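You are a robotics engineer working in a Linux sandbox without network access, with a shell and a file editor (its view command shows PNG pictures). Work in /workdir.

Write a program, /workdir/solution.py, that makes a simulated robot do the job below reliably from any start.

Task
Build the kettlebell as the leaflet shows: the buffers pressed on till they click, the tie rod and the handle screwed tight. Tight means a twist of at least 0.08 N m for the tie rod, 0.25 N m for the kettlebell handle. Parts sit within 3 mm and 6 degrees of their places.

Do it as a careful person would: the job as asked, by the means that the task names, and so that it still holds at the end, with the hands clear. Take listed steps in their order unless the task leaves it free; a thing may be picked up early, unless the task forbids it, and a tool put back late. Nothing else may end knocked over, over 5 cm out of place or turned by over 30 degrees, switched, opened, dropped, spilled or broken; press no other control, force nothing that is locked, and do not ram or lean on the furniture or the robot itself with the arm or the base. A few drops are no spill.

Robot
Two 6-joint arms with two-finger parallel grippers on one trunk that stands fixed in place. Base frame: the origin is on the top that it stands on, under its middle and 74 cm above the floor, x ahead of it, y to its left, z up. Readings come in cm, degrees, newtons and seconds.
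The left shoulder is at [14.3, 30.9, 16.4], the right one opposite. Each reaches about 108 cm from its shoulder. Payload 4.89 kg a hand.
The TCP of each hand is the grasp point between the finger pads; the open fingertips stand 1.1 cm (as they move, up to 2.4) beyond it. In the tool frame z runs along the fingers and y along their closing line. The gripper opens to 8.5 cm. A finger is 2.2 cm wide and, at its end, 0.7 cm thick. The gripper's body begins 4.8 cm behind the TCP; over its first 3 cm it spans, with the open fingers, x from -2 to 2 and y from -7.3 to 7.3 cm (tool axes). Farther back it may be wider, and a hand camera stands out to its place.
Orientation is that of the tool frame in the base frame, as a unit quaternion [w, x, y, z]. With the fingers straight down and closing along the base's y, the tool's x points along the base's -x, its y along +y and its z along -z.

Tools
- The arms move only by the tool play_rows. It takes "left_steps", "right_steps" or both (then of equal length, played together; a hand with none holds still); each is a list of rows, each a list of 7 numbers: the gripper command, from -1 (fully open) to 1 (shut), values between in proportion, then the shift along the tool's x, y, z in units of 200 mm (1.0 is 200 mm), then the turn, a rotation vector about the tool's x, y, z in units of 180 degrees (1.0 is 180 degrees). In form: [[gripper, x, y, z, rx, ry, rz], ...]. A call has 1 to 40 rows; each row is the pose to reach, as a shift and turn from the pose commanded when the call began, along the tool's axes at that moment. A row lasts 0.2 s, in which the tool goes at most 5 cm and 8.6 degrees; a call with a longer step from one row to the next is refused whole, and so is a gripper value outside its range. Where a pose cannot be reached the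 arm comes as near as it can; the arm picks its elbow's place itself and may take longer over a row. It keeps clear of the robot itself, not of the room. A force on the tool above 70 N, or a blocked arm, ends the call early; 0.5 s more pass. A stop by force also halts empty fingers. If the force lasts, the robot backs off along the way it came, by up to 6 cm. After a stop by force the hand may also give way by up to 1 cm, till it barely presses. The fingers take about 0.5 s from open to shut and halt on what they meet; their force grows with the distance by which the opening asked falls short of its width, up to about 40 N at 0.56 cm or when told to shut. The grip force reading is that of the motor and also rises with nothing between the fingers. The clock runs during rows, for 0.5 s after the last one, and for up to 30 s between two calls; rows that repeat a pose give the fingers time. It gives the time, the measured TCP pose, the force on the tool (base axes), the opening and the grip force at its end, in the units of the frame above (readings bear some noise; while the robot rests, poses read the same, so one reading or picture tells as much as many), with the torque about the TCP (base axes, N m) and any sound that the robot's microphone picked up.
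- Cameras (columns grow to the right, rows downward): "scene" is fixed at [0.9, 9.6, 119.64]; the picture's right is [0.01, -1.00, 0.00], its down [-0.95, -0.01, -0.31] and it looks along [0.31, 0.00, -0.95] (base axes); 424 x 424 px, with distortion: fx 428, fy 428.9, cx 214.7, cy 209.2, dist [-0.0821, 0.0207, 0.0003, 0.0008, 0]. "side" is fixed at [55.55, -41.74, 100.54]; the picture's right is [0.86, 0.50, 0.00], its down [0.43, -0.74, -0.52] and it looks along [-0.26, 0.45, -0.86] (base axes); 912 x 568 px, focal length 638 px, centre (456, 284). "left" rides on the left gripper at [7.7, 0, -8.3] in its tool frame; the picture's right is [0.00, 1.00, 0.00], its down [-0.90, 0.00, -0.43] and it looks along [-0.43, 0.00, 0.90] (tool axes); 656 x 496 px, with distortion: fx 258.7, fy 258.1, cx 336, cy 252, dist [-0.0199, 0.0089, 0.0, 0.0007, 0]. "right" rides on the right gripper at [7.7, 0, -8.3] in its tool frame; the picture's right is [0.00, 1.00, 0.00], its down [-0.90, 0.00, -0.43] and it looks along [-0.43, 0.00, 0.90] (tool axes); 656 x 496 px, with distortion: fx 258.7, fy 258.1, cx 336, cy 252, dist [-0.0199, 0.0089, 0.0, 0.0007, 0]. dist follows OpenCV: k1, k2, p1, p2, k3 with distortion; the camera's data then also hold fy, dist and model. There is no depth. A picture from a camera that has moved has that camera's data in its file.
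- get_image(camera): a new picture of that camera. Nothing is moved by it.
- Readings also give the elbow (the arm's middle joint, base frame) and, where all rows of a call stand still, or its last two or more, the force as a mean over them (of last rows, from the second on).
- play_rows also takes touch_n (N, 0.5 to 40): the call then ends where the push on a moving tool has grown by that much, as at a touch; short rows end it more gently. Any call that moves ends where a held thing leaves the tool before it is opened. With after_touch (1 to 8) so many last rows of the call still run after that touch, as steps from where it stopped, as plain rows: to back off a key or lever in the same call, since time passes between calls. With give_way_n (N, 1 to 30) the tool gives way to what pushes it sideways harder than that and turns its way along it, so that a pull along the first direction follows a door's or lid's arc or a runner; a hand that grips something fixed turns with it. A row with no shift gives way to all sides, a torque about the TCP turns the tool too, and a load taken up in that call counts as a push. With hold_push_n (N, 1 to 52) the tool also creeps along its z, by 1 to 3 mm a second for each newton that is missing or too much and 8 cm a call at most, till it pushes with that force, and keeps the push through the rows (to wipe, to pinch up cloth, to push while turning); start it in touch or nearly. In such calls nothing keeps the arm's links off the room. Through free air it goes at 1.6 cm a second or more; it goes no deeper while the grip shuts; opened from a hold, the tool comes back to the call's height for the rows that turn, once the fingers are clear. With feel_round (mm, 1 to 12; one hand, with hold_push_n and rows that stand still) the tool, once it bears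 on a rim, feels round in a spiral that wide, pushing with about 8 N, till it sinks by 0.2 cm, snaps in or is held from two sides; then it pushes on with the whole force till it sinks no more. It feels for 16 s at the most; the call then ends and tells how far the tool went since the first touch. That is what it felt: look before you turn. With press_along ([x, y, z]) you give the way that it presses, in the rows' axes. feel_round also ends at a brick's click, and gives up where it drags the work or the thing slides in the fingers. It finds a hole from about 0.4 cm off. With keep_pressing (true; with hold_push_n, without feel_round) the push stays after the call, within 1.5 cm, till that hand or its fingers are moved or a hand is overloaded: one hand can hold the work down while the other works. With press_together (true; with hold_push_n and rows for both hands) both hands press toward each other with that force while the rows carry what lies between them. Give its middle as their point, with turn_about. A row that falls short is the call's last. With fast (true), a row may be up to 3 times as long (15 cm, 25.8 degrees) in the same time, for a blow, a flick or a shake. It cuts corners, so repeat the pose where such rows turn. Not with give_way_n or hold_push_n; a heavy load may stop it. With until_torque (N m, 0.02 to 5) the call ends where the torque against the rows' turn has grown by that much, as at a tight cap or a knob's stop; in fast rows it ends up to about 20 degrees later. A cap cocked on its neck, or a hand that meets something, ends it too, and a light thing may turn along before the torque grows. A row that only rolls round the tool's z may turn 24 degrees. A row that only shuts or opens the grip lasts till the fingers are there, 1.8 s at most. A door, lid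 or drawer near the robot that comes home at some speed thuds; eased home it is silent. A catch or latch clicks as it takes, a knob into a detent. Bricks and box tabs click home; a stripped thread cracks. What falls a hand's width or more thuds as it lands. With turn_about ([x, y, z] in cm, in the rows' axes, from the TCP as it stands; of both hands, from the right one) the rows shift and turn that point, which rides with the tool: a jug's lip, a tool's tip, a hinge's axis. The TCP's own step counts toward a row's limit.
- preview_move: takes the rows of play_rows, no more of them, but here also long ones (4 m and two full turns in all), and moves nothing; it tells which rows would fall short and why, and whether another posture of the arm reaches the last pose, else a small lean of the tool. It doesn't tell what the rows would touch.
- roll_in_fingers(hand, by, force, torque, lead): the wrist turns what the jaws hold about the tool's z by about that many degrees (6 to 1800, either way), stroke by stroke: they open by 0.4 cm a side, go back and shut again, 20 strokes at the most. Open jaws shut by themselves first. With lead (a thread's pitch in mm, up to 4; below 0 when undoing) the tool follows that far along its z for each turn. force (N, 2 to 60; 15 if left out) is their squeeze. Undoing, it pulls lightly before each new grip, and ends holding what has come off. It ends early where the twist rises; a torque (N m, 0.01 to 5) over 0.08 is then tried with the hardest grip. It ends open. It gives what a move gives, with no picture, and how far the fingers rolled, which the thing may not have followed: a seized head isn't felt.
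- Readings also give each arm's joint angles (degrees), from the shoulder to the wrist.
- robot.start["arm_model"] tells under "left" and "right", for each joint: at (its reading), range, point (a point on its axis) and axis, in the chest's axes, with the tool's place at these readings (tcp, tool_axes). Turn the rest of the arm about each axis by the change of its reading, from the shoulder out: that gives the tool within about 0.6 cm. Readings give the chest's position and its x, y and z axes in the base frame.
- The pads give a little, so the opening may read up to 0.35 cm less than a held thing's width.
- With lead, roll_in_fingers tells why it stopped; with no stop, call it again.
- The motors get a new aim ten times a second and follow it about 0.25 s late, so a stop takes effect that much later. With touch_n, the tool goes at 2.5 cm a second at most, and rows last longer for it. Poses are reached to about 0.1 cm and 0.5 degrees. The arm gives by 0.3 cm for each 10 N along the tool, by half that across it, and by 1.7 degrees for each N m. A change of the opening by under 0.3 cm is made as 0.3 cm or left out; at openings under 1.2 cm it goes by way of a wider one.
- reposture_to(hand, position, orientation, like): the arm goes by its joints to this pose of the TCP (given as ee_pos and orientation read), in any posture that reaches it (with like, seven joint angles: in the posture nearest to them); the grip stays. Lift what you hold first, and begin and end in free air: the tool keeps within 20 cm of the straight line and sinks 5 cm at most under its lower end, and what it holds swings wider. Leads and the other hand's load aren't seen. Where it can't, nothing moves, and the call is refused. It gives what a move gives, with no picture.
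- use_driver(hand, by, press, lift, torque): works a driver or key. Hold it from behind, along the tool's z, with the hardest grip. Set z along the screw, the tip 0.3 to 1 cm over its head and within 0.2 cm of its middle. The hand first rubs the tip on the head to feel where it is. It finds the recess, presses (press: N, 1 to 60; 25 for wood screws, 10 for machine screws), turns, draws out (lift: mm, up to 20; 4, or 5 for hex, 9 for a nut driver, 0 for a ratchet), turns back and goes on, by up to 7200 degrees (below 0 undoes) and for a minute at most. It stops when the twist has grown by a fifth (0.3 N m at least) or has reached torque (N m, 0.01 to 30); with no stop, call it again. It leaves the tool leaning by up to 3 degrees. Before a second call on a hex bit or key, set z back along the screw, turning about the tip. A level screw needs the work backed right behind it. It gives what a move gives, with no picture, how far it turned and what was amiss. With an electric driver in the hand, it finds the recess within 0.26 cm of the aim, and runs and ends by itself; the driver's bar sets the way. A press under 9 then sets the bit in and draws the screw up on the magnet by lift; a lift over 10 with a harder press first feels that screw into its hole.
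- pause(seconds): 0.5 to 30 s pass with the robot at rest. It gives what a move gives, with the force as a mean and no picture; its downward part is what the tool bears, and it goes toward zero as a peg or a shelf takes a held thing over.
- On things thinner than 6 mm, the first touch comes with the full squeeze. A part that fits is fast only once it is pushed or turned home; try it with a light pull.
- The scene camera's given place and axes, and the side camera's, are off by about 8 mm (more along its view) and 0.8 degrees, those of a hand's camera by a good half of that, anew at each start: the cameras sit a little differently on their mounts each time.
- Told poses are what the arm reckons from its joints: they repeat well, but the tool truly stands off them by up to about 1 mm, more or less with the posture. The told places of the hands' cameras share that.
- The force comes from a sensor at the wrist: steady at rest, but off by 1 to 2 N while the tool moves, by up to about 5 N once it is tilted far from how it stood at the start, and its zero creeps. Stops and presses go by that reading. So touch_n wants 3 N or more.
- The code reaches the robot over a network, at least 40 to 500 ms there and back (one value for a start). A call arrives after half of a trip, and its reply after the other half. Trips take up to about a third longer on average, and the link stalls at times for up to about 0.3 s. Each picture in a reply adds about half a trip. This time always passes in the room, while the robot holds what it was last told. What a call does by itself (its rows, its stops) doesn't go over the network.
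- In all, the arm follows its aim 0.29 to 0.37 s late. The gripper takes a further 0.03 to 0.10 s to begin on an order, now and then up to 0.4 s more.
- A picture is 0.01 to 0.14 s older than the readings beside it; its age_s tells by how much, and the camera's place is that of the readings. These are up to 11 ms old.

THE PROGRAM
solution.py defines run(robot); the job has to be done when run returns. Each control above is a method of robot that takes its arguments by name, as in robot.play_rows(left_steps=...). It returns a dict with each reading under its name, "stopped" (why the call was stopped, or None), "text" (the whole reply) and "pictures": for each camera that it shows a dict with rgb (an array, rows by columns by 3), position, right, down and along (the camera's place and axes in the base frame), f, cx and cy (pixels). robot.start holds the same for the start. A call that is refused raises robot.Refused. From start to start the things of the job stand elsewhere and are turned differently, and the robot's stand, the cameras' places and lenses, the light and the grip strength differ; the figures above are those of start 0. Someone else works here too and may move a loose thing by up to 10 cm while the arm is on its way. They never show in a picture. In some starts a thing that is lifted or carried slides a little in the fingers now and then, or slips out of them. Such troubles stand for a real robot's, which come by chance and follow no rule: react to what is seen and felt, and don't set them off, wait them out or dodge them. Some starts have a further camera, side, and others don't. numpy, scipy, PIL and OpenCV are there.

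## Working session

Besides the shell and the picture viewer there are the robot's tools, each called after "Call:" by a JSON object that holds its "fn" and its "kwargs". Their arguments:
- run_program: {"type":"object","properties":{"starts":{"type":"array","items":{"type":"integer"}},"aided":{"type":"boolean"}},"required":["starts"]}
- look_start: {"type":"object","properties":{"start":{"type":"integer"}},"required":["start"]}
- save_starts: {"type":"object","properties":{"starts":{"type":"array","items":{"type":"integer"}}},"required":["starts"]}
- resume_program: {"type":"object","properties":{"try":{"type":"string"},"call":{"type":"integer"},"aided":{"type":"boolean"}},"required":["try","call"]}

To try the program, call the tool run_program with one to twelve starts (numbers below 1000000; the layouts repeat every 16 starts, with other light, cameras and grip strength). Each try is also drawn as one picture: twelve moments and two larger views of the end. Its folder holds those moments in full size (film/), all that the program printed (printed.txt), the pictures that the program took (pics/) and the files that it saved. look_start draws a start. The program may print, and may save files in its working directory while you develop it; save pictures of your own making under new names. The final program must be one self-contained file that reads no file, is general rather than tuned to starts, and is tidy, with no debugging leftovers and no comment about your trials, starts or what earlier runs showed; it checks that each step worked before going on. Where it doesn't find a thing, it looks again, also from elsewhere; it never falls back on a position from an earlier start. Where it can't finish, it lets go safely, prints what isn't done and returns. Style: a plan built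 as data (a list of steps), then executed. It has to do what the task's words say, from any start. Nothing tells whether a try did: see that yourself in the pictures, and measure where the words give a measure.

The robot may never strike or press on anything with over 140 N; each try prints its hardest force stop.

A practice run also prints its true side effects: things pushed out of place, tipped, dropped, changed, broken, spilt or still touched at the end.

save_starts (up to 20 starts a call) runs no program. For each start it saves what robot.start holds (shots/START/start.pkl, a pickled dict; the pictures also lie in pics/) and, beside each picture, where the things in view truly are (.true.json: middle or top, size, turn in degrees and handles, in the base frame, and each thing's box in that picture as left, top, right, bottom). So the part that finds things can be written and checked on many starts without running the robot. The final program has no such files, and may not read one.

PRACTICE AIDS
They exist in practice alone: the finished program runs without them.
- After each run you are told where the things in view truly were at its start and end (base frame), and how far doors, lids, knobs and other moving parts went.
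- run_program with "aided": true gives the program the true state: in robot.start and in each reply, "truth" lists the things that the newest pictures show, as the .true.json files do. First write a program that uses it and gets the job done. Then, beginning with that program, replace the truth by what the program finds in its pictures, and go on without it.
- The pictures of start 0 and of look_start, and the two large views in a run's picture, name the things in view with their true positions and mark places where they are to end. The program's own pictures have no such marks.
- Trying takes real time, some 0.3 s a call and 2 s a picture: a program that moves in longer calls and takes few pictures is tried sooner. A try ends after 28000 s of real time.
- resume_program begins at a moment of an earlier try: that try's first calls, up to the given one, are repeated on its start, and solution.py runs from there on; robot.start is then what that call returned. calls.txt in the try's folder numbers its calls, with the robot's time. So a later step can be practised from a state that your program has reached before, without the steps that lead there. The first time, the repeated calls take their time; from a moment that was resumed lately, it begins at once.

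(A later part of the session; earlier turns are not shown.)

```bash
cd /workdir && wc -l src/*.py && cat src/p1.py
```

```text
  262 src/p1.py
  386 src/p2.py
  237 src/p3.py
  639 src/p4.py
 1524 total
"""Builds the kettlebell of the leaflet with two arms and their hand cameras.

Lengths are in cm, angles in degrees, forces in N and torques in N m; places
are in the robot's base frame. A part's own frame has its origin in the middle
of its foot and its z along its axis. The job itself is PLAN, at the end.
"""
import itertools
import math
from dataclasses import dataclass, replace
from functools import cached_property

import cv2
import numpy as np
from scipy import ndimage
from scipy.spatial.distance import cdist
from scipy.spatial.transform import Rotation

HANDS = ("left", "right")
OTHER = {"left": "right", "right": "left"}
X, Y, Z = np.eye(3)


class Setback(Exception):
    """An attempt failed in a way that allows another one; a place tells where to look again."""

    def __init__(self, reason, place=None):
        super().__init__(reason)
        self.place = place


class NoWay(Setback):
    """A move was not begun, for want of a free path."""


class Stuck(Exception):
    """The job cannot go on."""


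# ---------------------------------------------------------------- geometry

def turn(vector):
    """The matrix of a rotation vector."""
    return Rotation.from_rotvec(np.radians(vector)).as_matrix()


def turn_vector(matrix):
    return np.degrees(Rotation.from_matrix(matrix).as_rotvec())


def about(axis, angles):
    """The matrices of turns about axis 0, 1 or 2, for any array of angles."""
    a = np.radians(angles)
    i, j = (axis + 1) % 3, (axis + 2) % 3
    m = np.zeros(np.shape(a) + (3, 3))
    m[..., axis, axis] = 1
    m[..., i, i] = m[..., j, j] = np.cos(a)
    m[..., j, i], m[..., i, j] = np.sin(a), -np.sin(a)
    return m


def dot(a, b):
    return np.einsum("...i,...i", a, b)


def length(v):
    return np.sqrt(dot(v, v))


def unit(v):
    return v / (length(v)[..., None] + 1e-9)


def heading(angle):
    """Level unit vectors at these angles from the x axis."""
    return about(2, angle)[..., 0]


def bearing(v):
    return math.degrees(math.atan2(v[1], v[0]))


def wrap(angle, period=360):
    return (angle + period / 2) % period - period / 2


class Pose:
    """A place p and an orientation R; `@` chains poses or maps points."""

    def __init__(self, p=(0, 0, 0), R=np.eye(3)):
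        self.p, self.R = np.array(p, float), R

    def __matmul__(self, other):
        if isinstance(other, Pose):
            return Pose(self @ other.p, self.R @ other.R)
        return np.asarray(other) @ self.R.T + self.p

    def inverse(self):
        return Pose(-self.p @ self.R, self.R.T)

    def shifted(self, by):
        return Pose(self.p + by, self.R)

    def raised(self, by):
        return self.shifted(by * Z)

    def toward(self, other, share):
        spin = turn_vector(self.R.T @ other.R)
        return Pose(self.p + share * (other.p - self.p), self.R @ turn(share * spin))

    def gap(self, other):
        """The distance and the angle to another pose."""
        return length(self.p - other.p), length(turn_vector(self.R.T @ other.R))

    @property
    def yaw(self):
        return bearing(self.R[:, 0])

    @property
    def lean(self):
        """The angle of its z axis from straight up."""
        return math.degrees(math.acos(np.clip(self.R[2, 2], -1, 1)))


def upright(p, yaw=0):
    return Pose(p, about(2, yaw))


def downward(p, yaw=0, tilt=0):
    """A tool pose with the fingers down; a tilt swings them toward the camera's side."""
    return Pose(p, about(2, yaw) @ np.diag([-1., 1, -1]) @ about(1, tilt))


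# ---------------------------------------------------------------- the arms

SHOULDER = np.array([6, -42, 16.4])  # of the right arm; the left one is its mirror image
UPPER_ARM, FOREARM, WRIST_SIDE, WRIST_AHEAD, WRIST_TO_TCP = 42.5, 39.2, 13.4, 10, 24.2
TOOL_AT_ZERO = np.array([[-1., 0, 0], [0, 0, 1], [0, 1, 0]])
MIRROR = {"left": np.array([1., -1, 1]), "right": np.ones(3)}
JOINT_RANGE = np.array([[-165, -90, 10, -60, 15, -170], [165, 108, 161, 268, 165, 170]])
FULL_OPENING = 8.5


def joints_for(hand, pose):
    """The joint angles that reach a tool pose with the elbow up, or None."""
    m = MIRROR[hand]
    R = pose.R * np.outer(m, m)
    wrist = pose.p * m - WRIST_TO_TCP * R[:, 2] - SHOULDER
    reach = math.hypot(wrist[0], wrist[1])
    if reach < WRIST_SIDE + 2:
        return None
    q1 = bearing(wrist) - math.degrees(math.asin(WRIST_SIDE / reach))
    R = about(2, -q1) @ R
    q5 = math.degrees(math.acos(np.clip(R[1, 2], -1, 1)))
    pitch = math.atan2(-R[0, 2], -R[2, 2])
    out = math.sqrt(reach ** 2 - WRIST_SIDE ** 2) - WRIST_AHEAD * math.cos(pitch)
    up = wrist[2] + WRIST_AHEAD * math.sin(pitch)
    bend = (out ** 2 + up ** 2 - UPPER_ARM ** 2 - FOREARM ** 2) / (2 * UPPER_ARM * FOREARM)
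    if abs(bend) > 1:
        return None
    q3 = math.acos(bend)
    q2 = math.atan2(out, up) - math.atan2(FOREARM * math.sin(q3), UPPER_ARM + FOREARM * bend)
    q4 = wrap(math.degrees(q2 + q3 - pitch) - 104) + 104
    roll = (about(1, math.degrees(pitch)) @ about(0, -q5)).T @ R @ TOOL_AT_ZERO.T
    q6 = math.degrees(math.atan2(roll[0, 2], roll[0, 0]))
    q = np.array([q1, math.degrees(q2), math.degrees(q3), q4, q5, q6])
    return q if np.all((q > JOINT_RANGE[0]) & (q < JOINT_RANGE[1])) else None


def link_frames(hand, q):
    """Places (n, 5, 3) and axes (n, 5, 3, 3) of the four links and the tool, for n postures."""
    q = np.atleast_2d(q)
    A = about(2, q[:, 0])
    B = A @ about(1, q[:, 1])
    C = B @ about(1, q[:, 2])
    D = C @ about(1, -q[:, 3])
    E = D @ about(0, -q[:, 4]) @ about(1, q[:, 5]) @ TOOL_AT_ZERO
    shoulder = np.tile(SHOULDER, (len(q), 1))
    elbow = shoulder + UPPER_ARM * B[..., 2]
    wrist = elbow + FOREARM * C[..., 2] + WRIST_SIDE * A[..., 1]
    tcp = wrist + WRIST_AHEAD * D[..., 0] + WRIST_TO_TCP * E[..., 2]
    m = MIRROR[hand]
    return (np.stack([shoulder, shoulder, elbow, wrist, tcp], 1) * m,
            np.stack([A, B, C, D, E * m], 1) * m[:, None])


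def tool_poses(hand, q):
    places, axes = link_frames(hand, q)
    return [Pose(p, R) for p, R in zip(places[:, 4], axes[:, 4])]


def fingertip(opening):
    """How far the fingertips stand beyond the TCP."""
    return math.sqrt(5.715 ** 2 - (opening / 2 - 0.49) ** 2) - 3.29


# ---------------------------------------------------------------- collision model

def beads(*rods):
    """Balls (x, y, z, radius) strung along each rod (one end, other end, radius)."""
    balls = []
    for a, b, r in rods:
        count = math.ceil(length(np.subtract(a, b)) / r) + 1
        balls += [[*p, r] for p in np.linspace(a, b, count)]
    return np.array(balls)


LINKS = (
    beads(((0, 0, -16), (0, 0, -13), 7.7), ((0, 0, -9), (0, 0, 2.5), 6.5)),
    beads(((0, 7, 0), (0, 16, 0), 6.5), ((0, 13.8, 6), (0, 13.8, 37), 5.2),
          ((0, 1, 42.5), (0, 16, 42.5), 6.5)),
    beads(((0, 0.7, 6), (0, 0.7, 35), 4.3), ((0, -1.5, 39.2), (0, 9, 39.2), 4.6)),
    beads(((-2, 0, 0), (6, 0, 0), 4.6)),
)
COLUMN, _, FOREARM_END, WRIST = np.cumsum([len(link) for link in LINKS])
NO_BALLS = np.zeros((0, 4))
PALM = beads(((0, 0, -26.5), (0, 0, -9.5), 4.5),
             ((8, -1.2, -9.8), (8, 1.2, -9.8), 2.4), ((5, 0, -12), (5, 0, -12), 2.6),
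             ((-5.5, -1.5, -10), (-5.5, 1.5, -10), 3))
MAST = beads(((0, 0, 0), (0, 0, 3), 5.3), ((-12, -1.2, 8.5), (5.5, -1.2, 8.5), 2.7),
             ((-12, 1.2, 8.5), (5.5, 1.2, 8.5), 2.7), ((0, 0, 11), (-15, 0, 70), 3.2),
             ((-15, 0, 72), (-6, 0, 92), 6), ((0, -5, 100), (0, 5, 100), 13))


def finger_balls(opening):
    """The balls of both fingers in the tool frame, down to the pads' lowest edges."""
    tip, y = fingertip(opening), opening / 2
    rods = [((x, y + 0.3, tip - 0.5), (x, y + 0.3, tip - 1.5), 0.55) for x in (-0.7, 0, 0.7)]
    rods += [((x, y + 0.5, tip - 2.3), (x, y + 0.7, tip - 3.2), 0.85) for x in (-0.5, 0.5)]
    rods += [((0, y + 1.2, tip - 4.9), (0, 5 + 0.1 * opening, -6.6), 1.9)]
    one = beads(*rods)
    return np.vstack([one, one * [1, -1, 1, 1]])


def arm_balls(hand, q, on_tool):
    """The balls (n, m, 4) of an arm's links and of what rides on its tool, for n postures."""
    places, axes = link_frames(hand, q)
    groups = []
    for k, balls in enumerate((*LINKS, on_tool)):
        centres = places[:, None, k] + balls[:, :3] @ axes[:, k].transpose(0, 2, 1)
        groups.append(np.dstack([centres, np.broadcast_to(balls[:, 3], centres.shape[:2])]))
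    return np.concatenate(groups, axis=1).astype(np.float32)


def ball_gaps(a, b):
    """For each set of balls in a (n, m, 4), its least gap to the balls b (k, 4)."""
    flat = a.reshape(-1, 4)
    gaps = (cdist(flat[:, :3], b[:, :3]) - b[:, 3]).min(axis=1, initial=99) - flat[:, 3]
    return gaps.reshape(a.shape[:2]).min(axis=1)


@dataclass
class Room:
    """The bench, given by the corner of its two walls, which may lie farther left by the doubt."""
    corner: tuple = (65, 54)
    doubt: float = 18

    def gaps(self, balls):
        """For each set of balls, its gaps to the leaflet, both walls and the bench on the right."""
        x, y, z, r = np.moveaxis(balls - [*self.corner, 0, 0], -1, 0)
        leaflet = np.max([0.86 * (-20.6 - x) + 0.51 * z, z - 26.5, -81 - y, y + 39 - self.doubt], axis=0)
        clutter = np.max([x + 56, y + 125 - self.doubt, z - 32], axis=0)
        return (np.array([leaflet, -x, -y, clutter]) - r).min(axis=-1).T
```

```bash
cd /workdir && cat src/p2.py
```

```text
# ---------------------------------------------------------------- the parts
# An outline maps places of an eye (..., 1, 3) to points on a part's contours,
# their tangents, and whether they face the eye; all in the part's own frame.

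SEAT_RING = 4.1
SEATS = SEAT_RING * heading(np.arange(0, 360, 60))


def edge(points, tangents, face, wall, graze=0.07):
    """A sharp edge between a face and a wall; left out where the wall shows as a mere sliver."""
    def outline(eye):
        ray = unit(eye - points)
        to_face, to_wall = dot(ray, face), dot(ray, wall)
        return points + 0 * ray, tangents + 0 * ray, (to_face * to_wall < 0) | (to_wall > graze)
    return outline


def rim(radius, z, face=1, wall=1, count=None, graze=0.07):
    """The edge of a face that looks up (1) or down (-1), at an outer (1) or inner (-1) wall."""
    out = heading(np.linspace(0, 360, count or round(14 + 7 * radius), endpoint=False))
    return edge(radius * out + z * Z, np.cross(Z, out), face * Z, wall * out, graze)


def hexagon(radius, z, face=1, wall=1):
    """The same for the rounded hexagon that runs at this distance round the six seats."""
    angles, shares = [-15, 0, 15] + [30] * 7, np.r_[0, 0, 0, np.linspace(0, 1, 7)][:, None]
    out = np.vstack([heading(np.add(angles, 60 * k)) for k in range(6)])
    spine = np.vstack([SEATS[k - 1] + shares * (SEATS[k] - SEATS[k - 1]) for k in (1, 2, 3, 4, 5, 0)])
    return edge(spine + radius * out + z * Z, np.cross(Z, out), face * Z, wall * out)


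def streak(a, b, count):
    """A straight line that shows from all sides."""
    return edge(np.linspace(a, b, count), unit(np.subtract(b, a)), Z, -Z)


def bar(points, radius):
    """Both silhouettes of a round bar along these points."""
    tangents = np.tile(unit(np.gradient(points, axis=0)), (2, 1))
    sides = np.repeat([[1], [-1]], len(points), axis=0)
    points = np.tile(points, (2, 1))

    def outline(eye):
        ray = eye - points
        ray = ray - tangents * dot(ray, tangents)[..., None]
        sine = (radius / length(ray)[..., None]).clip(max=1)
        out = sine * unit(ray) + sides * np.sqrt(1 - sine ** 2) * np.cross(tangents, unit(ray))
        return points + radius * out, tangents + 0 * ray, sine[..., 0] < 0.8
    return outline


def barrel(radius, low, high, count):
    return bar(np.linspace(low * Z, high * Z, count), radius)


def dome(radius, centre, low, high):
    """The silhouette of a ball, between two heights."""
    cosines, sines, _ = heading(np.arange(0, 360, 4)).T[..., None]

    def outline(eye):
        ray = eye - centre * Z
        sine = (radius / length(ray)[..., None]).clip(max=1)
        u = unit(np.cross(ray, X))
        v = np.cross(unit(ray), u)
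        out = sine * unit(ray) + np.sqrt(1 - sine ** 2) * (cosines * u + sines * v)
        points = centre * Z + radius * out
        return points, cosines * v - sines * u, (points[..., 2] > low) & (points[..., 2] < high)
    return outline


def below(opening, z, inner):
    """What shows of an outline through a round opening at height z."""
    def outline(eye):
        points, tangents, seen = inner(eye)
        crossing = points + (eye - points) * (z - points[..., 2:]) / (eye[..., 2:] - points[..., 2:])
        return points, tangents, seen & (length(crossing[..., :2]) < opening - 0.15)
    return outline


def moved(inner, by):
    def outline(eye):
        points, tangents, seen = inner(eye - by)
        return points + by, tangents, seen
    return outline


def joined(*outlines):
    def outline(eye):
        points, tangents, seen = zip(*(part(eye) for part in outlines))
        return np.concatenate(points, -2), np.concatenate(tangents, -2), np.concatenate(seen, -1)
    return outline


def handle_loop(count):
    """The middle line of the handle's bar, a trapezium with round corners, from boss to boss."""
    slant = 12.44
    corners = (((3.53, 0, 3.74), 2.06, -90, -slant), ((3.21, 0, 6.74), 3.01, -slant, 90))
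    half = np.vstack([(2.6, 0, 1.68), *(centre + radius * heading(np.linspace(a, b, 12))[:, [0, 2, 1]]
                                        for centre, radius, a, b in corners)])
    line = np.vstack([half, half[::-1] * [-1, 1, 1]])
    run = np.r_[0, np.cumsum(length(np.diff(line, axis=0)))]
    return np.transpose([np.interp(np.linspace(0, run[-1], count), run, c) for c in line.T])


def red(r, g, b, white):
    return r > 1.6 * np.maximum(g, b) + 5


def yellow(r, g, b, white):
    return (g > 1.3 * b + 3) & (r > 0.95 * g) & (r < 1.5 * g)


def blue(r, g, b, white):
    return (b > 1.7 * r + 5) & (b > 1.3 * g)


def dark(r, g, b, white):
    return np.maximum(r, b) < 0.55 * white


def grey(r, g, b, white):
    return (np.abs(r - b) < 0.25 * g) & (g > 0.25 * white)


@dataclass(eq=False)
class Kind:
    name: str
    outline: object
    tint: object          # tells the pixels that have its colour
    core: np.ndarray      # points inside it
    body: np.ndarray      # balls that cover it
    radius: float         # it stays within this of its z axis
    rests: tuple = ((Pose(), 0),)   # how it can rest, each with the turn that brings it round

    @property
    def middle(self):
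        return self.core.mean(axis=0)


def lying(pitch, z):
    return Pose(z * Z, about(0, pitch))


def girdle(radius, z, size, count):
    return np.c_[radius * heading(np.arange(count) * 360 / count) + z * Z, np.full(count, size)]


HOLE = rim(1.77, 2.8, wall=-1, count=18)
TUBE_TOP = joined(rim(1.285, 5.6), rim(0.83, 5.6, wall=-1))
WEIGHT_TOP = joined(rim(1.68, 6.85), rim(0.57, 7.42, count=12))
BUFFER_TOP = rim(1.155, 1.14, count=30, graze=1)
BOWL = joined(rim(8.18, 6.6, graze=0.35), dome(8.18, 6.6, 1, 6.6), rim(7.66, 6.6, wall=-1))
ROD_TIP = joined(barrel(0.475, 14.0, 15.6, 6), rim(0.345, 15.93))
BENCH = joined(streak((0, -118.5, 0), (-80, -118.5, 0), 30), streak((0, -118.5, 0), (0, 0, 0), 40),
               streak((0, 0, 0), (-80, 0, 0), 30), streak((-80, -118.5, 0), (-80, 0, 0), 30),
               streak((-20.6, -80.8, 0), (-20.6, -39, 0), 20))

BASE = Kind(
    "base",
    joined(BOWL, below(7.66, 6.6, joined(hexagon(2.17, 4.4, wall=-1), rim(0.5, 2.4, wall=-1)))),
    dark, girdle(5.5, 5, 0, 8)[:, :3], girdle(6.3, 4.6, 2.2, 18), 8.2, ((Pose(), 60),))
CARRIER = Kind(
    "carrier",
    joined(hexagon(2.09, 2.8), hexagon(2.05, 0, face=-1), TUBE_TOP, *(moved(HOLE, seat) for seat in SEATS)),
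    yellow, girdle(1.9, 2.5, 0, 6)[:, :3],
    np.vstack([girdle(4.6, 1.5, 1.9, 12), beads(((0, 0, 1.5), (0, 0, 4.5), 1.5))]), 6.2, ((Pose(), 60),))
WEIGHT = Kind(
    "weight",
    joined(WEIGHT_TOP, barrel(1.69, 0.6, 6.4, 9), rim(1.67, 0.03, face=-1)),
    grey, np.array([3 * Z, 5 * Z]), beads(((0, 0, 1.5), (0, 0, 5.8), 1.85)), 1.7)
BUFFER = Kind(
    "buffer",
    joined(BUFFER_TOP, rim(1.16, 0.05, face=-1, count=30), barrel(1.19, 0.4, 0.8, 2)),
    red, np.array([0.6 * Z]), girdle(0.5, 0.6, 0.8, 5), 1.2)
ROD = Kind(
    "tie rod",
    joined(barrel(0.75, 2.5, 12.3, 22), rim(0.75, 1.27, face=-1, count=30), ROD_TIP),
    yellow, np.array([9 * Z, 11 * Z]), beads(((0, 0, 0.7), (0, 0, 15.2), 0.85)), 0.75)
SHELL = Kind(
    "shell",
    joined(dome(8.14, 0.74, 1.0, 8.0), rim(2.167, 9.85), rim(0.54, 9.85, wall=-1)),
    blue, girdle(4.5, 5, 0, 6)[:, :3],
    np.vstack([girdle(4.3, 3.2, 3.8, 8), [[0, 0, 5, 4], [0, 0, 8, 2.6]]]), 8.2)
HANDLE = Kind(
    "handle",
    joined(bar(handle_loop(56), 1.277), barrel(2.03, 0.2, 0.4, 2), rim(2.03, 0, face=-1), rim(2.03, 2.96)),
    dark, handle_loop(12), np.vstack([np.c_[handle_loop(24), np.full(24, 1.4)], [0, 0, 1.5, 2.3]]), 8.1,
    ((lying(96.4, 2.4), 360),))


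# ---------------------------------------------------------------- seeing

def first_hits(eye, rays, balls):
    """How far each ray goes till the first ball that it meets."""
    centres = balls[:, :3] - eye
    along = (rays @ centres.T).astype(np.float32)
    hit = (along > 0) & (along ** 2 > dot(centres, centres) - balls[:, 3] ** 2)
    return np.where(hit, along, np.inf).min(axis=-1, initial=np.inf)


class View:
    """A picture of a hand camera, with the tools' poses and with what the robot hides in it."""
    CELL = 4

    def __init__(self, picture, hand, tools, mounts, screens):
        self.hand, self.tools, self.mounts = hand, tools, mounts
        self.image = cv2.GaussianBlur(picture["rgb"].astype(np.float32), (0, 0), 0.6)
        self.focus = np.array([picture["f"], picture.get("fy", picture["f"])])
        self.centre = np.array([picture["cx"], picture["cy"]])
        self.lens = np.array(picture.get("dist", np.zeros(5)))
        self.size = np.array(self.image.shape[1::-1])
        self.white = np.percentile(self.image[::8, ::8, 1], 85)
        cells = np.mgrid[:self.size[1] // self.CELL + 1, :self.size[0] // self.CELL + 1][::-1]
        flat = ((np.dstack(cells) + 0.5) * self.CELL - self.centre) / self.focus
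        rays = unit(np.dstack([flat, np.ones(flat.shape[:2])]))
        screens = np.c_[self.camera.inverse() @ screens[:, :3], screens[:, 3]]
        ahead = screens[:, 2] > np.maximum(screens[:, 3], 0.5 * length(screens[:, :3]) - screens[:, 3])
        self.depth = first_hits(np.zeros(3), rays, screens[ahead])

    @property
    def camera(self):
        return self.tools[self.hand] @ self.mounts[self.hand]

    def project(self, points):
        """Pixels of points in the camera's frame, and whether they are in plain view."""
        flat = (points[..., :2] / points[..., 2:].clip(1)).clip(-3, 3)
        x, y, square = flat[..., :1], flat[..., 1:], dot(flat, flat)[..., None]
        k1, k2, p1, p2, k3 = self.lens
        flat = flat * (1 + square * (k1 + square * (k2 + square * k3)) + 2 * p1 * y + 2 * p2 * x)
        pixels = (flat + square * [p2, p1]) * self.focus + self.centre
        inside = np.all((pixels > 4) & (pixels < self.size - 5), axis=-1) & (points[..., 2] > 1)
        return pixels, inside & (self.pick(self.depth, pixels / self.CELL - 0.5) > length(points))

    @staticmethod
    def pick(image, pixels):
        column, row = np.moveaxis(np.rint(pixels).astype(int), -1, 0)
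        return image[row.clip(0, image.shape[0] - 1), column.clip(0, image.shape[1] - 1)]

    def trace(self, outline, pose, screens=None, camera=None):
        """Pixels, normals and visibility of an outline; the pose may have many places."""
        camera = camera or self.camera
        eye = ((camera.p - pose.p) @ pose.R)[..., None, :]
        points, tangents, seen = outline(eye)
        if screens is not None:
            rays = (points - eye) @ pose.R.T
            seen = seen & (first_hits(camera.p, unit(rays), screens) > length(rays))
        R = pose.R.T @ camera.R
        points, tangents = (points - eye) @ R, tangents @ R
        pixels, clear = self.project(points)
        along = tangents[..., :2] * points[..., 2:] - points[..., :2] * tangents[..., 2:]
        return pixels, unit(along)[..., ::-1] * [1, -1], seen & clear

    def tinted(self, tint):
        return tint(*np.moveaxis(self.image, -1, 0), self.white)

    @cached_property
    def grain(self):
        """How sure an edge is near each pixel, as a vector at twice its normal's angle."""
        image = cv2.GaussianBlur(self.image, (0, 0), 0.7)
        gx, gy = (cv2.Sobel(image, -1, *order, scale=1 / 8) for order in ((1, 0), (0, 1)))
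        xx, yy, xy = dot(gx, gx), dot(gy, gy), dot(gx, gy)
        field = np.dstack([xx - yy, 2 * xy]) / (xx + yy + 4)[..., None]
        return cv2.GaussianBlur(field, (0, 0), 1.3)

    def edges(self, pixels, normals, span):
        """Offsets along the normals to the best edges within a span, and whether there is one."""
        offsets = np.arange(-span - 1.5, span + 1.6, 0.25)
        line = pixels[:, None] + offsets[:, None] * normals[:, None]
        side = normals[:, None, ::-1] * [1, -1]
        profile = sum(cv2.remap(self.image, (line + k * side).astype(np.float32), None, cv2.INTER_LINEAR,
                                borderMode=cv2.BORDER_REPLICATE) for k in (-1, 0, 1)) / 3
        slope = 4 * length(ndimage.gaussian_filter1d(profile, 2, axis=1, order=1))
        before, here, after = slope[:, 5:-7], slope[:, 6:-6], slope[:, 7:-5]
        merit = here * ((here > before) & (here >= after)) / (1 + (1.5 * offsets[6:-6] / span) ** 2)
        best = np.arange(len(pixels)), merit.argmax(axis=1)
        shift = (after - before)[best] / np.maximum((2 * here - before - after)[best], 1e-6) / 8
        return offsets[6:-6][best[1]] + shift.clip(-0.2, 0.2), (merit[best] > 0) & (here[best] > 2)


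def nudged(pose, x):
    """A pose shifted by x[:3] and turned by x[3:], about its own origin."""
    return Pose(pose.p + x[:3], turn(x[3:6]) @ pose.R)


def adjust(views, trace, spread, spans):
    """Finds the numbers x, each 0 give or take its spread, for which trace(view, x) lies on
    the pictures' edges. Also gives, for each view, the points seen and those on an edge."""
    spread = np.array(spread, float)
    x, steps = np.zeros(len(spread)), np.diag(spread)[spread > 0]
    for span in spans:
        misses, slopes, counts = [], [], []
        for view in views:
            pixels, normals, seen = trace(view, x)
            offsets, found = view.edges(pixels, normals, span)
            use = seen & found
            misses.append(offsets[use])
            slopes.append(np.transpose([1e3 * dot(trace(view, x + step / 1e3)[0] - pixels, normals)[use]
                                        for step in steps]))
            counts.append((seen.sum(), (use & (np.abs(offsets) < 0.8)).sum()))
        miss, slope = np.concatenate(misses), np.vstack(slopes)
        scaled, move = x[spread > 0] / spread[spread > 0], np.zeros(len(steps))
        for _ in range(10):
            weighted = slope.T / (0.3 + (span / 5) ** 2) / (1 + ((miss - slope @ move) * 5 / span) ** 2)
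            move = np.linalg.solve(weighted @ slope + np.eye(len(steps)), weighted @ miss - scaled)
        x = x + move @ steps
    return x, np.array(counts)


def support(counts):
    """The share of an outline's points that lie on edges; few points count for less."""
    seen, matched = counts.sum(axis=0)
    return matched / (seen + 8)


def fit(views, outline, pose, spread, spans=(5, 3, 2, 1.5), screens=None):
    """The pose near a guess that puts an outline on the pictures' edges, and its support."""
    x, counts = adjust(views, lambda view, x: view.trace(outline, nudged(pose, x), screens), spread, spans)
    return nudged(pose, x), support(counts)


def likeness(views, outline, middle, places, R):
    """How well an outline, at each of many places, runs along edges."""
    total, count = np.zeros((2, len(places)))
    for view in views:
        shown = np.flatnonzero(view.project(view.camera.inverse() @ (places + R @ middle))[1])
        for some in np.array_split(shown, len(shown) // 2000 + 1):
            pixels, normals, seen = view.trace(outline, Pose(places[some], R))
            nx, ny = np.moveaxis(normals, -1, 0)
            grain = view.pick(view.grain, pixels)
            total[some] += dot(grain[..., 0] * (nx * nx - ny * ny) + grain[..., 1] * 2 * nx * ny, seen)
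            count[some] += seen.sum(axis=-1)
    return total / (count + 20)


def table_grid(low, high, cell):
    return np.dstack(np.meshgrid(*map(np.arange, low, high, (cell, cell)), 0, indexing="ij"))


def search(views, kind, rest, period, low, high, tries, screens=None):
    """Poses in which a kind may rest between two corners, each with its support.
    Its colour narrows down the places and turns; among these its outline decides."""
    cell, margin = 0.5, 20
    grid = table_grid(np.subtract(low, margin * cell), np.add(high, margin * cell), cell)
    hits, looks = np.zeros((2, *grid.shape[:2]))
    for view in views:
        pixels, seen = view.project(view.camera.inverse() @ (grid + (rest @ kind.middle) * Z))
        hits += seen & view.pick(view.tinted(kind.tint), pixels)
        looks += seen
    hull = hits / (looks + 0.1)
    if kind.tint is dark:
        hull += 0.25 - ndimage.uniform_filter(hull, 61).clip(0.25)
    places = grid[margin:-margin, margin:-margin] + rest.p
    best, turns = np.zeros((2, *places.shape[:2]))
    for yaw in np.arange(0, max(period, 1), 7.5):
        R = about(2, yaw) @ rest.R
        cells = np.rint((kind.core - kind.middle) @ R[:2].T / cell).astype(int) + margin
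        gate = np.mean([hull[i:i + len(best), j:j + best.shape[1]] for i, j in cells], axis=0) > 0.7
        score = np.zeros(best.shape)
        score[gate] = likeness(views, kind.outline, kind.middle, places[gate] - R @ kind.middle * [1, 1, 0], R)
        turns[score > best], best = yaw, np.maximum(best, score)
    peaks = np.argwhere((best > 0.08) & (best == ndimage.maximum_filter(best, 7)))
    found = []
    for peak in sorted(map(tuple, peaks), key=lambda peak: -best[peak])[:tries]:
        R = about(2, turns[peak]) @ rest.R
        guess = Pose(places[peak] - R @ kind.middle * [1, 1, 0], R)
        found.append(fit(views, kind.outline, guess, (1, 1, 0, 0, 0, 8 * bool(period)), screens=screens))
    return found


def bench_corner(views):
    places = table_grid((56, 46), (82, 80), 0.5).reshape(-1, 3)
    score = likeness(views, BENCH, np.array([-40, -60, 0]), places, np.eye(3))
    return places[score.argmax(), :2] if score.max() > 0.25 else None


def calibrated(views, mount, outline, pose):
    """The mount of a camera, and the pose of an upright thing that it saw from many sides."""
    def trace(view, x):
        camera = view.tools[view.hand] @ nudged(mount, x[6:])
        return view.trace(outline, nudged(pose, x), camera=camera)

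    spread = (1, 1, 0, 0, 0, 5, 0.5, 0.5, 0.5, 0.6, 0.6, 0.6)
    x, counts = adjust(views, trace, spread, (12, 8, 6, 4, 3, 2, 1.5, 1.5))
    return nudged(mount, x[6:]), nudged(pose, x), counts
```

```bash
cd /workdir && cat src/p3.py
```

```text
# ---------------------------------------------------------------- driving the arms

ROW_SHIFT, ROW_TURN, ROWS_PER_CALL = 4.5, 8.0, 20
POSE_NOISE = np.diag([0.04] * 3 + [math.radians(0.22)] * 3) ** 2


class Arms:
    """Plays poses as rows. Rows count from the commanded pose, which no reading tells,
    so a Kalman filter keeps track of it (the aim)."""

    def __init__(self, robot):
        self.robot, self.reading = robot, robot.start
        self.aim, self.doubt = {}, {}
        self.grip = {hand: 1 - 2 * min(self.opening(hand) / FULL_OPENING, 1) for hand in HANDS}
        for hand in HANDS:
            self.reset_aim(hand)

    def pose(self, hand):
        w, *xyz = self.reading[hand + "_orientation"]
        return Pose(self.reading[hand + "_ee_pos"], Rotation.from_quat([*xyz, w]).as_matrix())

    def joints(self, hand):
        return np.delete(self.reading[hand + "_joint angles"], 2)

    def opening(self, hand):
        return self.reading[hand + "_width"]

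    def force(self, hand):
        return np.array(self.reading[hand + "_force"])

    def torque(self, hand):
        return np.array(self.reading[hand + "_torque"])

    def heard(self, *words):
        lines = [line for line in self.reading["text"].splitlines() if line.startswith("heard")]
        return any(word in line for line in lines for word in words)

    def reset_aim(self, hand):
        self.aim[hand], self.doubt[hand] = self.pose(hand), 2 * POSE_NOISE

    def advance_aim(self, hand, target, free):
        carry = np.eye(6)
        carry[:3, 3:] = np.cross(np.eye(3), target.p - self.aim[hand].p).T
        doubt = carry @ self.doubt[hand] @ carry.T + 0.02 * POSE_NOISE
        if free:
            seen = self.pose(hand)
            miss = np.r_[seen.p - target.p, np.radians(turn_vector(seen.R @ target.R.T))]
            gain = doubt @ np.linalg.inv(doubt + POSE_NOISE)
            fix, doubt = gain @ miss, doubt - gain @ doubt
            target = Pose(target.p + fix[:3], turn(np.degrees(fix[3:])) @ target.R)
        self.aim[hand], self.doubt[hand] = target, doubt

    def play(self, hand, poses, free=True, **options):
        """One call; `free` says that the tool touches nothing. Returns why it stopped, or None."""
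        start = self.aim[hand]
        rows = [[self.grip[hand], *(step.p / 20).tolist(), *(turn_vector(step.R) / 180).tolist()]
                for step in (start.inverse() @ pose for pose in poses)]
        self.reading = self.robot.play_rows(**{hand + "_steps": rows}, **options)
        stopped = self.reading["stopped"]
        distance, angle = self.pose(hand).gap(poses[-1])
        if stopped and "row's line" in stopped:
            way = poses[-1].p - start.p
            share = (self.pose(hand).p - start.p) @ way / max(way @ way, 1e-6)
            self.advance_aim(hand, start.toward(poses[-1], share), free=False)
        elif stopped or "hold_push_n" in options or "give_way_n" in options:
            self.reset_aim(hand)
        elif free and (distance > 0.8 or angle > 2.5):
            self.reset_aim(hand)
            return "the arm fell short"
        else:
            self.advance_aim(hand, poses[-1], free)
        return stopped

    def follow(self, hand, poses, **options):
        calls = math.ceil(len(poses) / ROWS_PER_CALL)
        for k in range(calls):
            stopped = self.play(hand, poses[k * len(poses) // calls:(k + 1) * len(poses) // calls],
                                **options)
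            if stopped:
                return stopped
        return None

    def line(self, hand, target, step=ROW_SHIFT, **options):
        distance, angle = self.aim[hand].gap(target)
        count = max(1, math.ceil(max(distance / step, angle / ROW_TURN)))
        poses = [self.aim[hand].toward(target, k / count) for k in range(1, count + 1)]
        return self.follow(hand, poses + [target], **options)

    def move(self, hand, target, step=ROW_SHIFT, **options):
        """A line that has to be played to its end."""
        stopped = self.line(hand, target, step, **options)
        if stopped:
            raise Setback(stopped)

    def rise(self, hand, by):
        self.move(hand, self.aim[hand].raised(by), step=2.5)

    def jaws(self, hand, opening):
        """Opens the fingers to this width; 0 grips."""
        self.grip[hand] = 1 - 2 * opening / FULL_OPENING
        self.play(hand, [self.aim[hand]] * 2, free=False)


def joint_line(a, b, step=4):
    return np.linspace(a, b, max(2, math.ceil(np.abs(b - a).max() / step) + 1))


def refuges():
    """Postures in which an idle arm can wait, with its hand high."""
    shapes = ((-35, 115, 80), (-15, 95, 80), (5, 75, 80), (25, 55, 80), (0, 50, 50), (10, 25, 125))
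    return np.array([[q1, q2, q3, q4, 90, 0] for q1 in range(-75, 121, 15) for q2, q3, q4 in shapes], float)


class Mover:
    """Finds and plays free paths, and has the other arm make way."""
    ARM_GAP, ROOM_GAP, THING_GAP, CLOSE_GAP = 1.5, 1.0, 2.0, 0.4

    def __init__(self, arms, obstacles):
        self.arms, self.obstacles = arms, obstacles
        self.room, self.floor = Room(), 18.0
        self.load = {hand: NO_BALLS for hand in HANDS}
        self.refuges = refuges()
        self.fixed = {hand: np.vstack([MAST, self.balls(OTHER[hand], np.zeros(6))[0, :COLUMN]])
                      for hand in HANDS}

    def balls(self, hand, q, opening=None):
        """An arm as it is now, or empty with this opening."""
        load = self.load[hand] if opening is None else NO_BALLS
        return arm_balls(hand, q, np.vstack([PALM, finger_balls(opening or self.arms.opening(hand)), load]))

    def standing(self, hand):
        return self.balls(hand, self.arms.joints(hand))[0]

    def slack(self, hand, q, opening=None, ignore=()):
        """For each posture, the spare room toward the robot, the room's bounds, the things and the
        floor of travel. Given an opening, it is that of a hand at work close to things."""
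        balls = self.balls(hand, q, opening)
        moving = balls[:, COLUMN:]
        own = balls[:, WRIST + 2:, None] - balls[:, None, :FOREARM_END - 5] * [1, 1, 1, -1]
        robot = np.minimum((length(own[..., :3]) - own[..., 3]).min(axis=(1, 2)),
                           ball_gaps(moving, self.fixed[hand]))
        things = ball_gaps(moving, self.obstacles(ignore)) - (self.CLOSE_GAP if opening else self.THING_GAP)
        height = (moving[..., 2] - moving[..., 3]).min(axis=1)
        return np.c_[robot - self.ARM_GAP, self.room.gaps(moving) - self.ROOM_GAP, things,
                     20 * height if opening else height - self.floor]

    def merit(self, hand, poses, opening=None, ignore=()):
        """How roomy a row of tool poses is, and how near the arm; None where it isn't free."""
        postures = [joints_for(hand, pose) for pose in poses]
        if any(q is None for q in postures) or np.abs(np.diff(postures, axis=0)).max(initial=0) > 120:
            return None
        slack = self.slack(hand, np.array(postures), opening, ignore).min(axis=0)
        way = np.abs(postures[0] - self.arms.joints(hand))
        return None if slack.min() < 0 else slack.clip(max=2.5).sum() - way.max() / 150 - way[1] / 100

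    def paths(self, hand, a, b):
        """Joint paths from a to b: straight, then over raised or drawn-in postures."""
        ends = tool_poses(hand, np.array([a, b]))
        yield joint_line(a, b)
        for rise in (3, 7, 12, 18, 26):
            top = max(end.p[2] for end in ends) + rise - 3
            vias = [joints_for(hand, end.raised(max(0, top - end.p[2]))) for end in ends]
            if all(via is not None for via in vias):
                middle = (vias[0] + vias[1]) / 2
                for bow in (0, 15, -15, 30, -30):
                    stops = [a, vias[0], middle + bow * np.array([0, 1, -1, 0, 0, 0]), vias[1], b]
                    yield np.vstack([joint_line(p, q)[:-1] for p, q in zip(stops, stops[1:])
                                     if np.abs(p - q).max() > 0.01] + [b])
        for via in self.refuges[np.argsort(np.abs(self.refuges - (a + b) / 2)[:, :3].sum(axis=1))]:
            via = np.r_[via[:5], (a[5] + b[5]) / 2]
            yield np.vstack([joint_line(a, via)[:-1], joint_line(via, b)])

    def route(self, hand, goal, avoid=None):
        """A free joint path to the goal, or None. No part of it is tighter than its ends."""
        start = self.arms.joints(hand)
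        ends = self.slack(hand, np.array([start, goal]))
        least = ends.min(axis=0).clip(max=0) - 0.3
        if ends[1, :-2].min() < -0.5:
            return None
        for path in self.paths(hand, start, goal):
            if np.any((path < JOINT_RANGE[0] - 3) | (path > JOINT_RANGE[1] + 3)):
                continue
            if np.all(self.slack(hand, path) >= least):
                gaps = [9] if avoid is None else ball_gaps(self.balls(hand, path), avoid)
                if min(gaps) >= min(self.ARM_GAP, gaps[0] - 0.3):
                    return path
        return None

    def hiding_places(self, hand, postures):
        """The postures of the other arm that keep out of these, nearest first."""
        other = OTHER[hand]
        here = self.arms.joints(other)
        swept = self.balls(hand, postures).reshape(-1, 4)
        swept = swept[swept[:, 3] > 1]
        places = self.refuges[self.slack(other, self.refuges).min(axis=1) > 1]
        places[:, 5] = here[5]
        places = np.vstack([here, places[np.argsort(np.abs(places - here)[:, :4].sum(axis=1))]])
        balls = self.balls(other, places)
        gaps = ball_gaps(balls[:, COLUMN:][:, balls[0, COLUMN:, 3] > 1], swept)
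        wanted = min(5, gaps.max() - 0.3)
        return places[gaps >= max(wanted, self.ARM_GAP)]

    def make_way(self, hand, postures):
        other = OTHER[hand]
        for place in self.hiding_places(hand, postures)[:6]:
            if np.allclose(place, self.arms.joints(other)):
                return
            path = self.route(other, place, avoid=self.standing(hand))
            if path is not None:
                return self.drive(other, path)
        raise NoWay("the other arm cannot make way")

    def drive(self, hand, path):
        fine = np.vstack([joint_line(p, q, 0.4)[1:] for p, q in zip(path, path[1:])])
        poses = tool_poses(hand, fine)
        rows, last = [], self.arms.aim[hand]
        for pose, after in zip(poses, poses[1:]):
            distance, angle = last.gap(after)
            if distance > ROW_SHIFT or angle > ROW_TURN:
                rows.append(last := pose)
        stopped = self.arms.follow(hand, rows + [poses[-1]] * 2)
        if stopped:
            raise Setback(stopped)

    def travel(self, hand, target, then=(), past=False):
        """Takes the tool to a pose. The other arm makes way, for the poses in `then` too,
        unless it is to be passed where it stands."""
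        postures = [joints_for(hand, pose) for pose in (target, *then)]
        avoid = self.standing(OTHER[hand]) if past else None
        path = None if any(q is None for q in postures) else self.route(hand, postures[0], avoid)
        if path is None:
            raise NoWay("there is no free way")
        if not past:
            self.make_way(hand, np.vstack([path[min(3, len(path) - 1)::2], *postures]))
        self.drive(hand, path)
```

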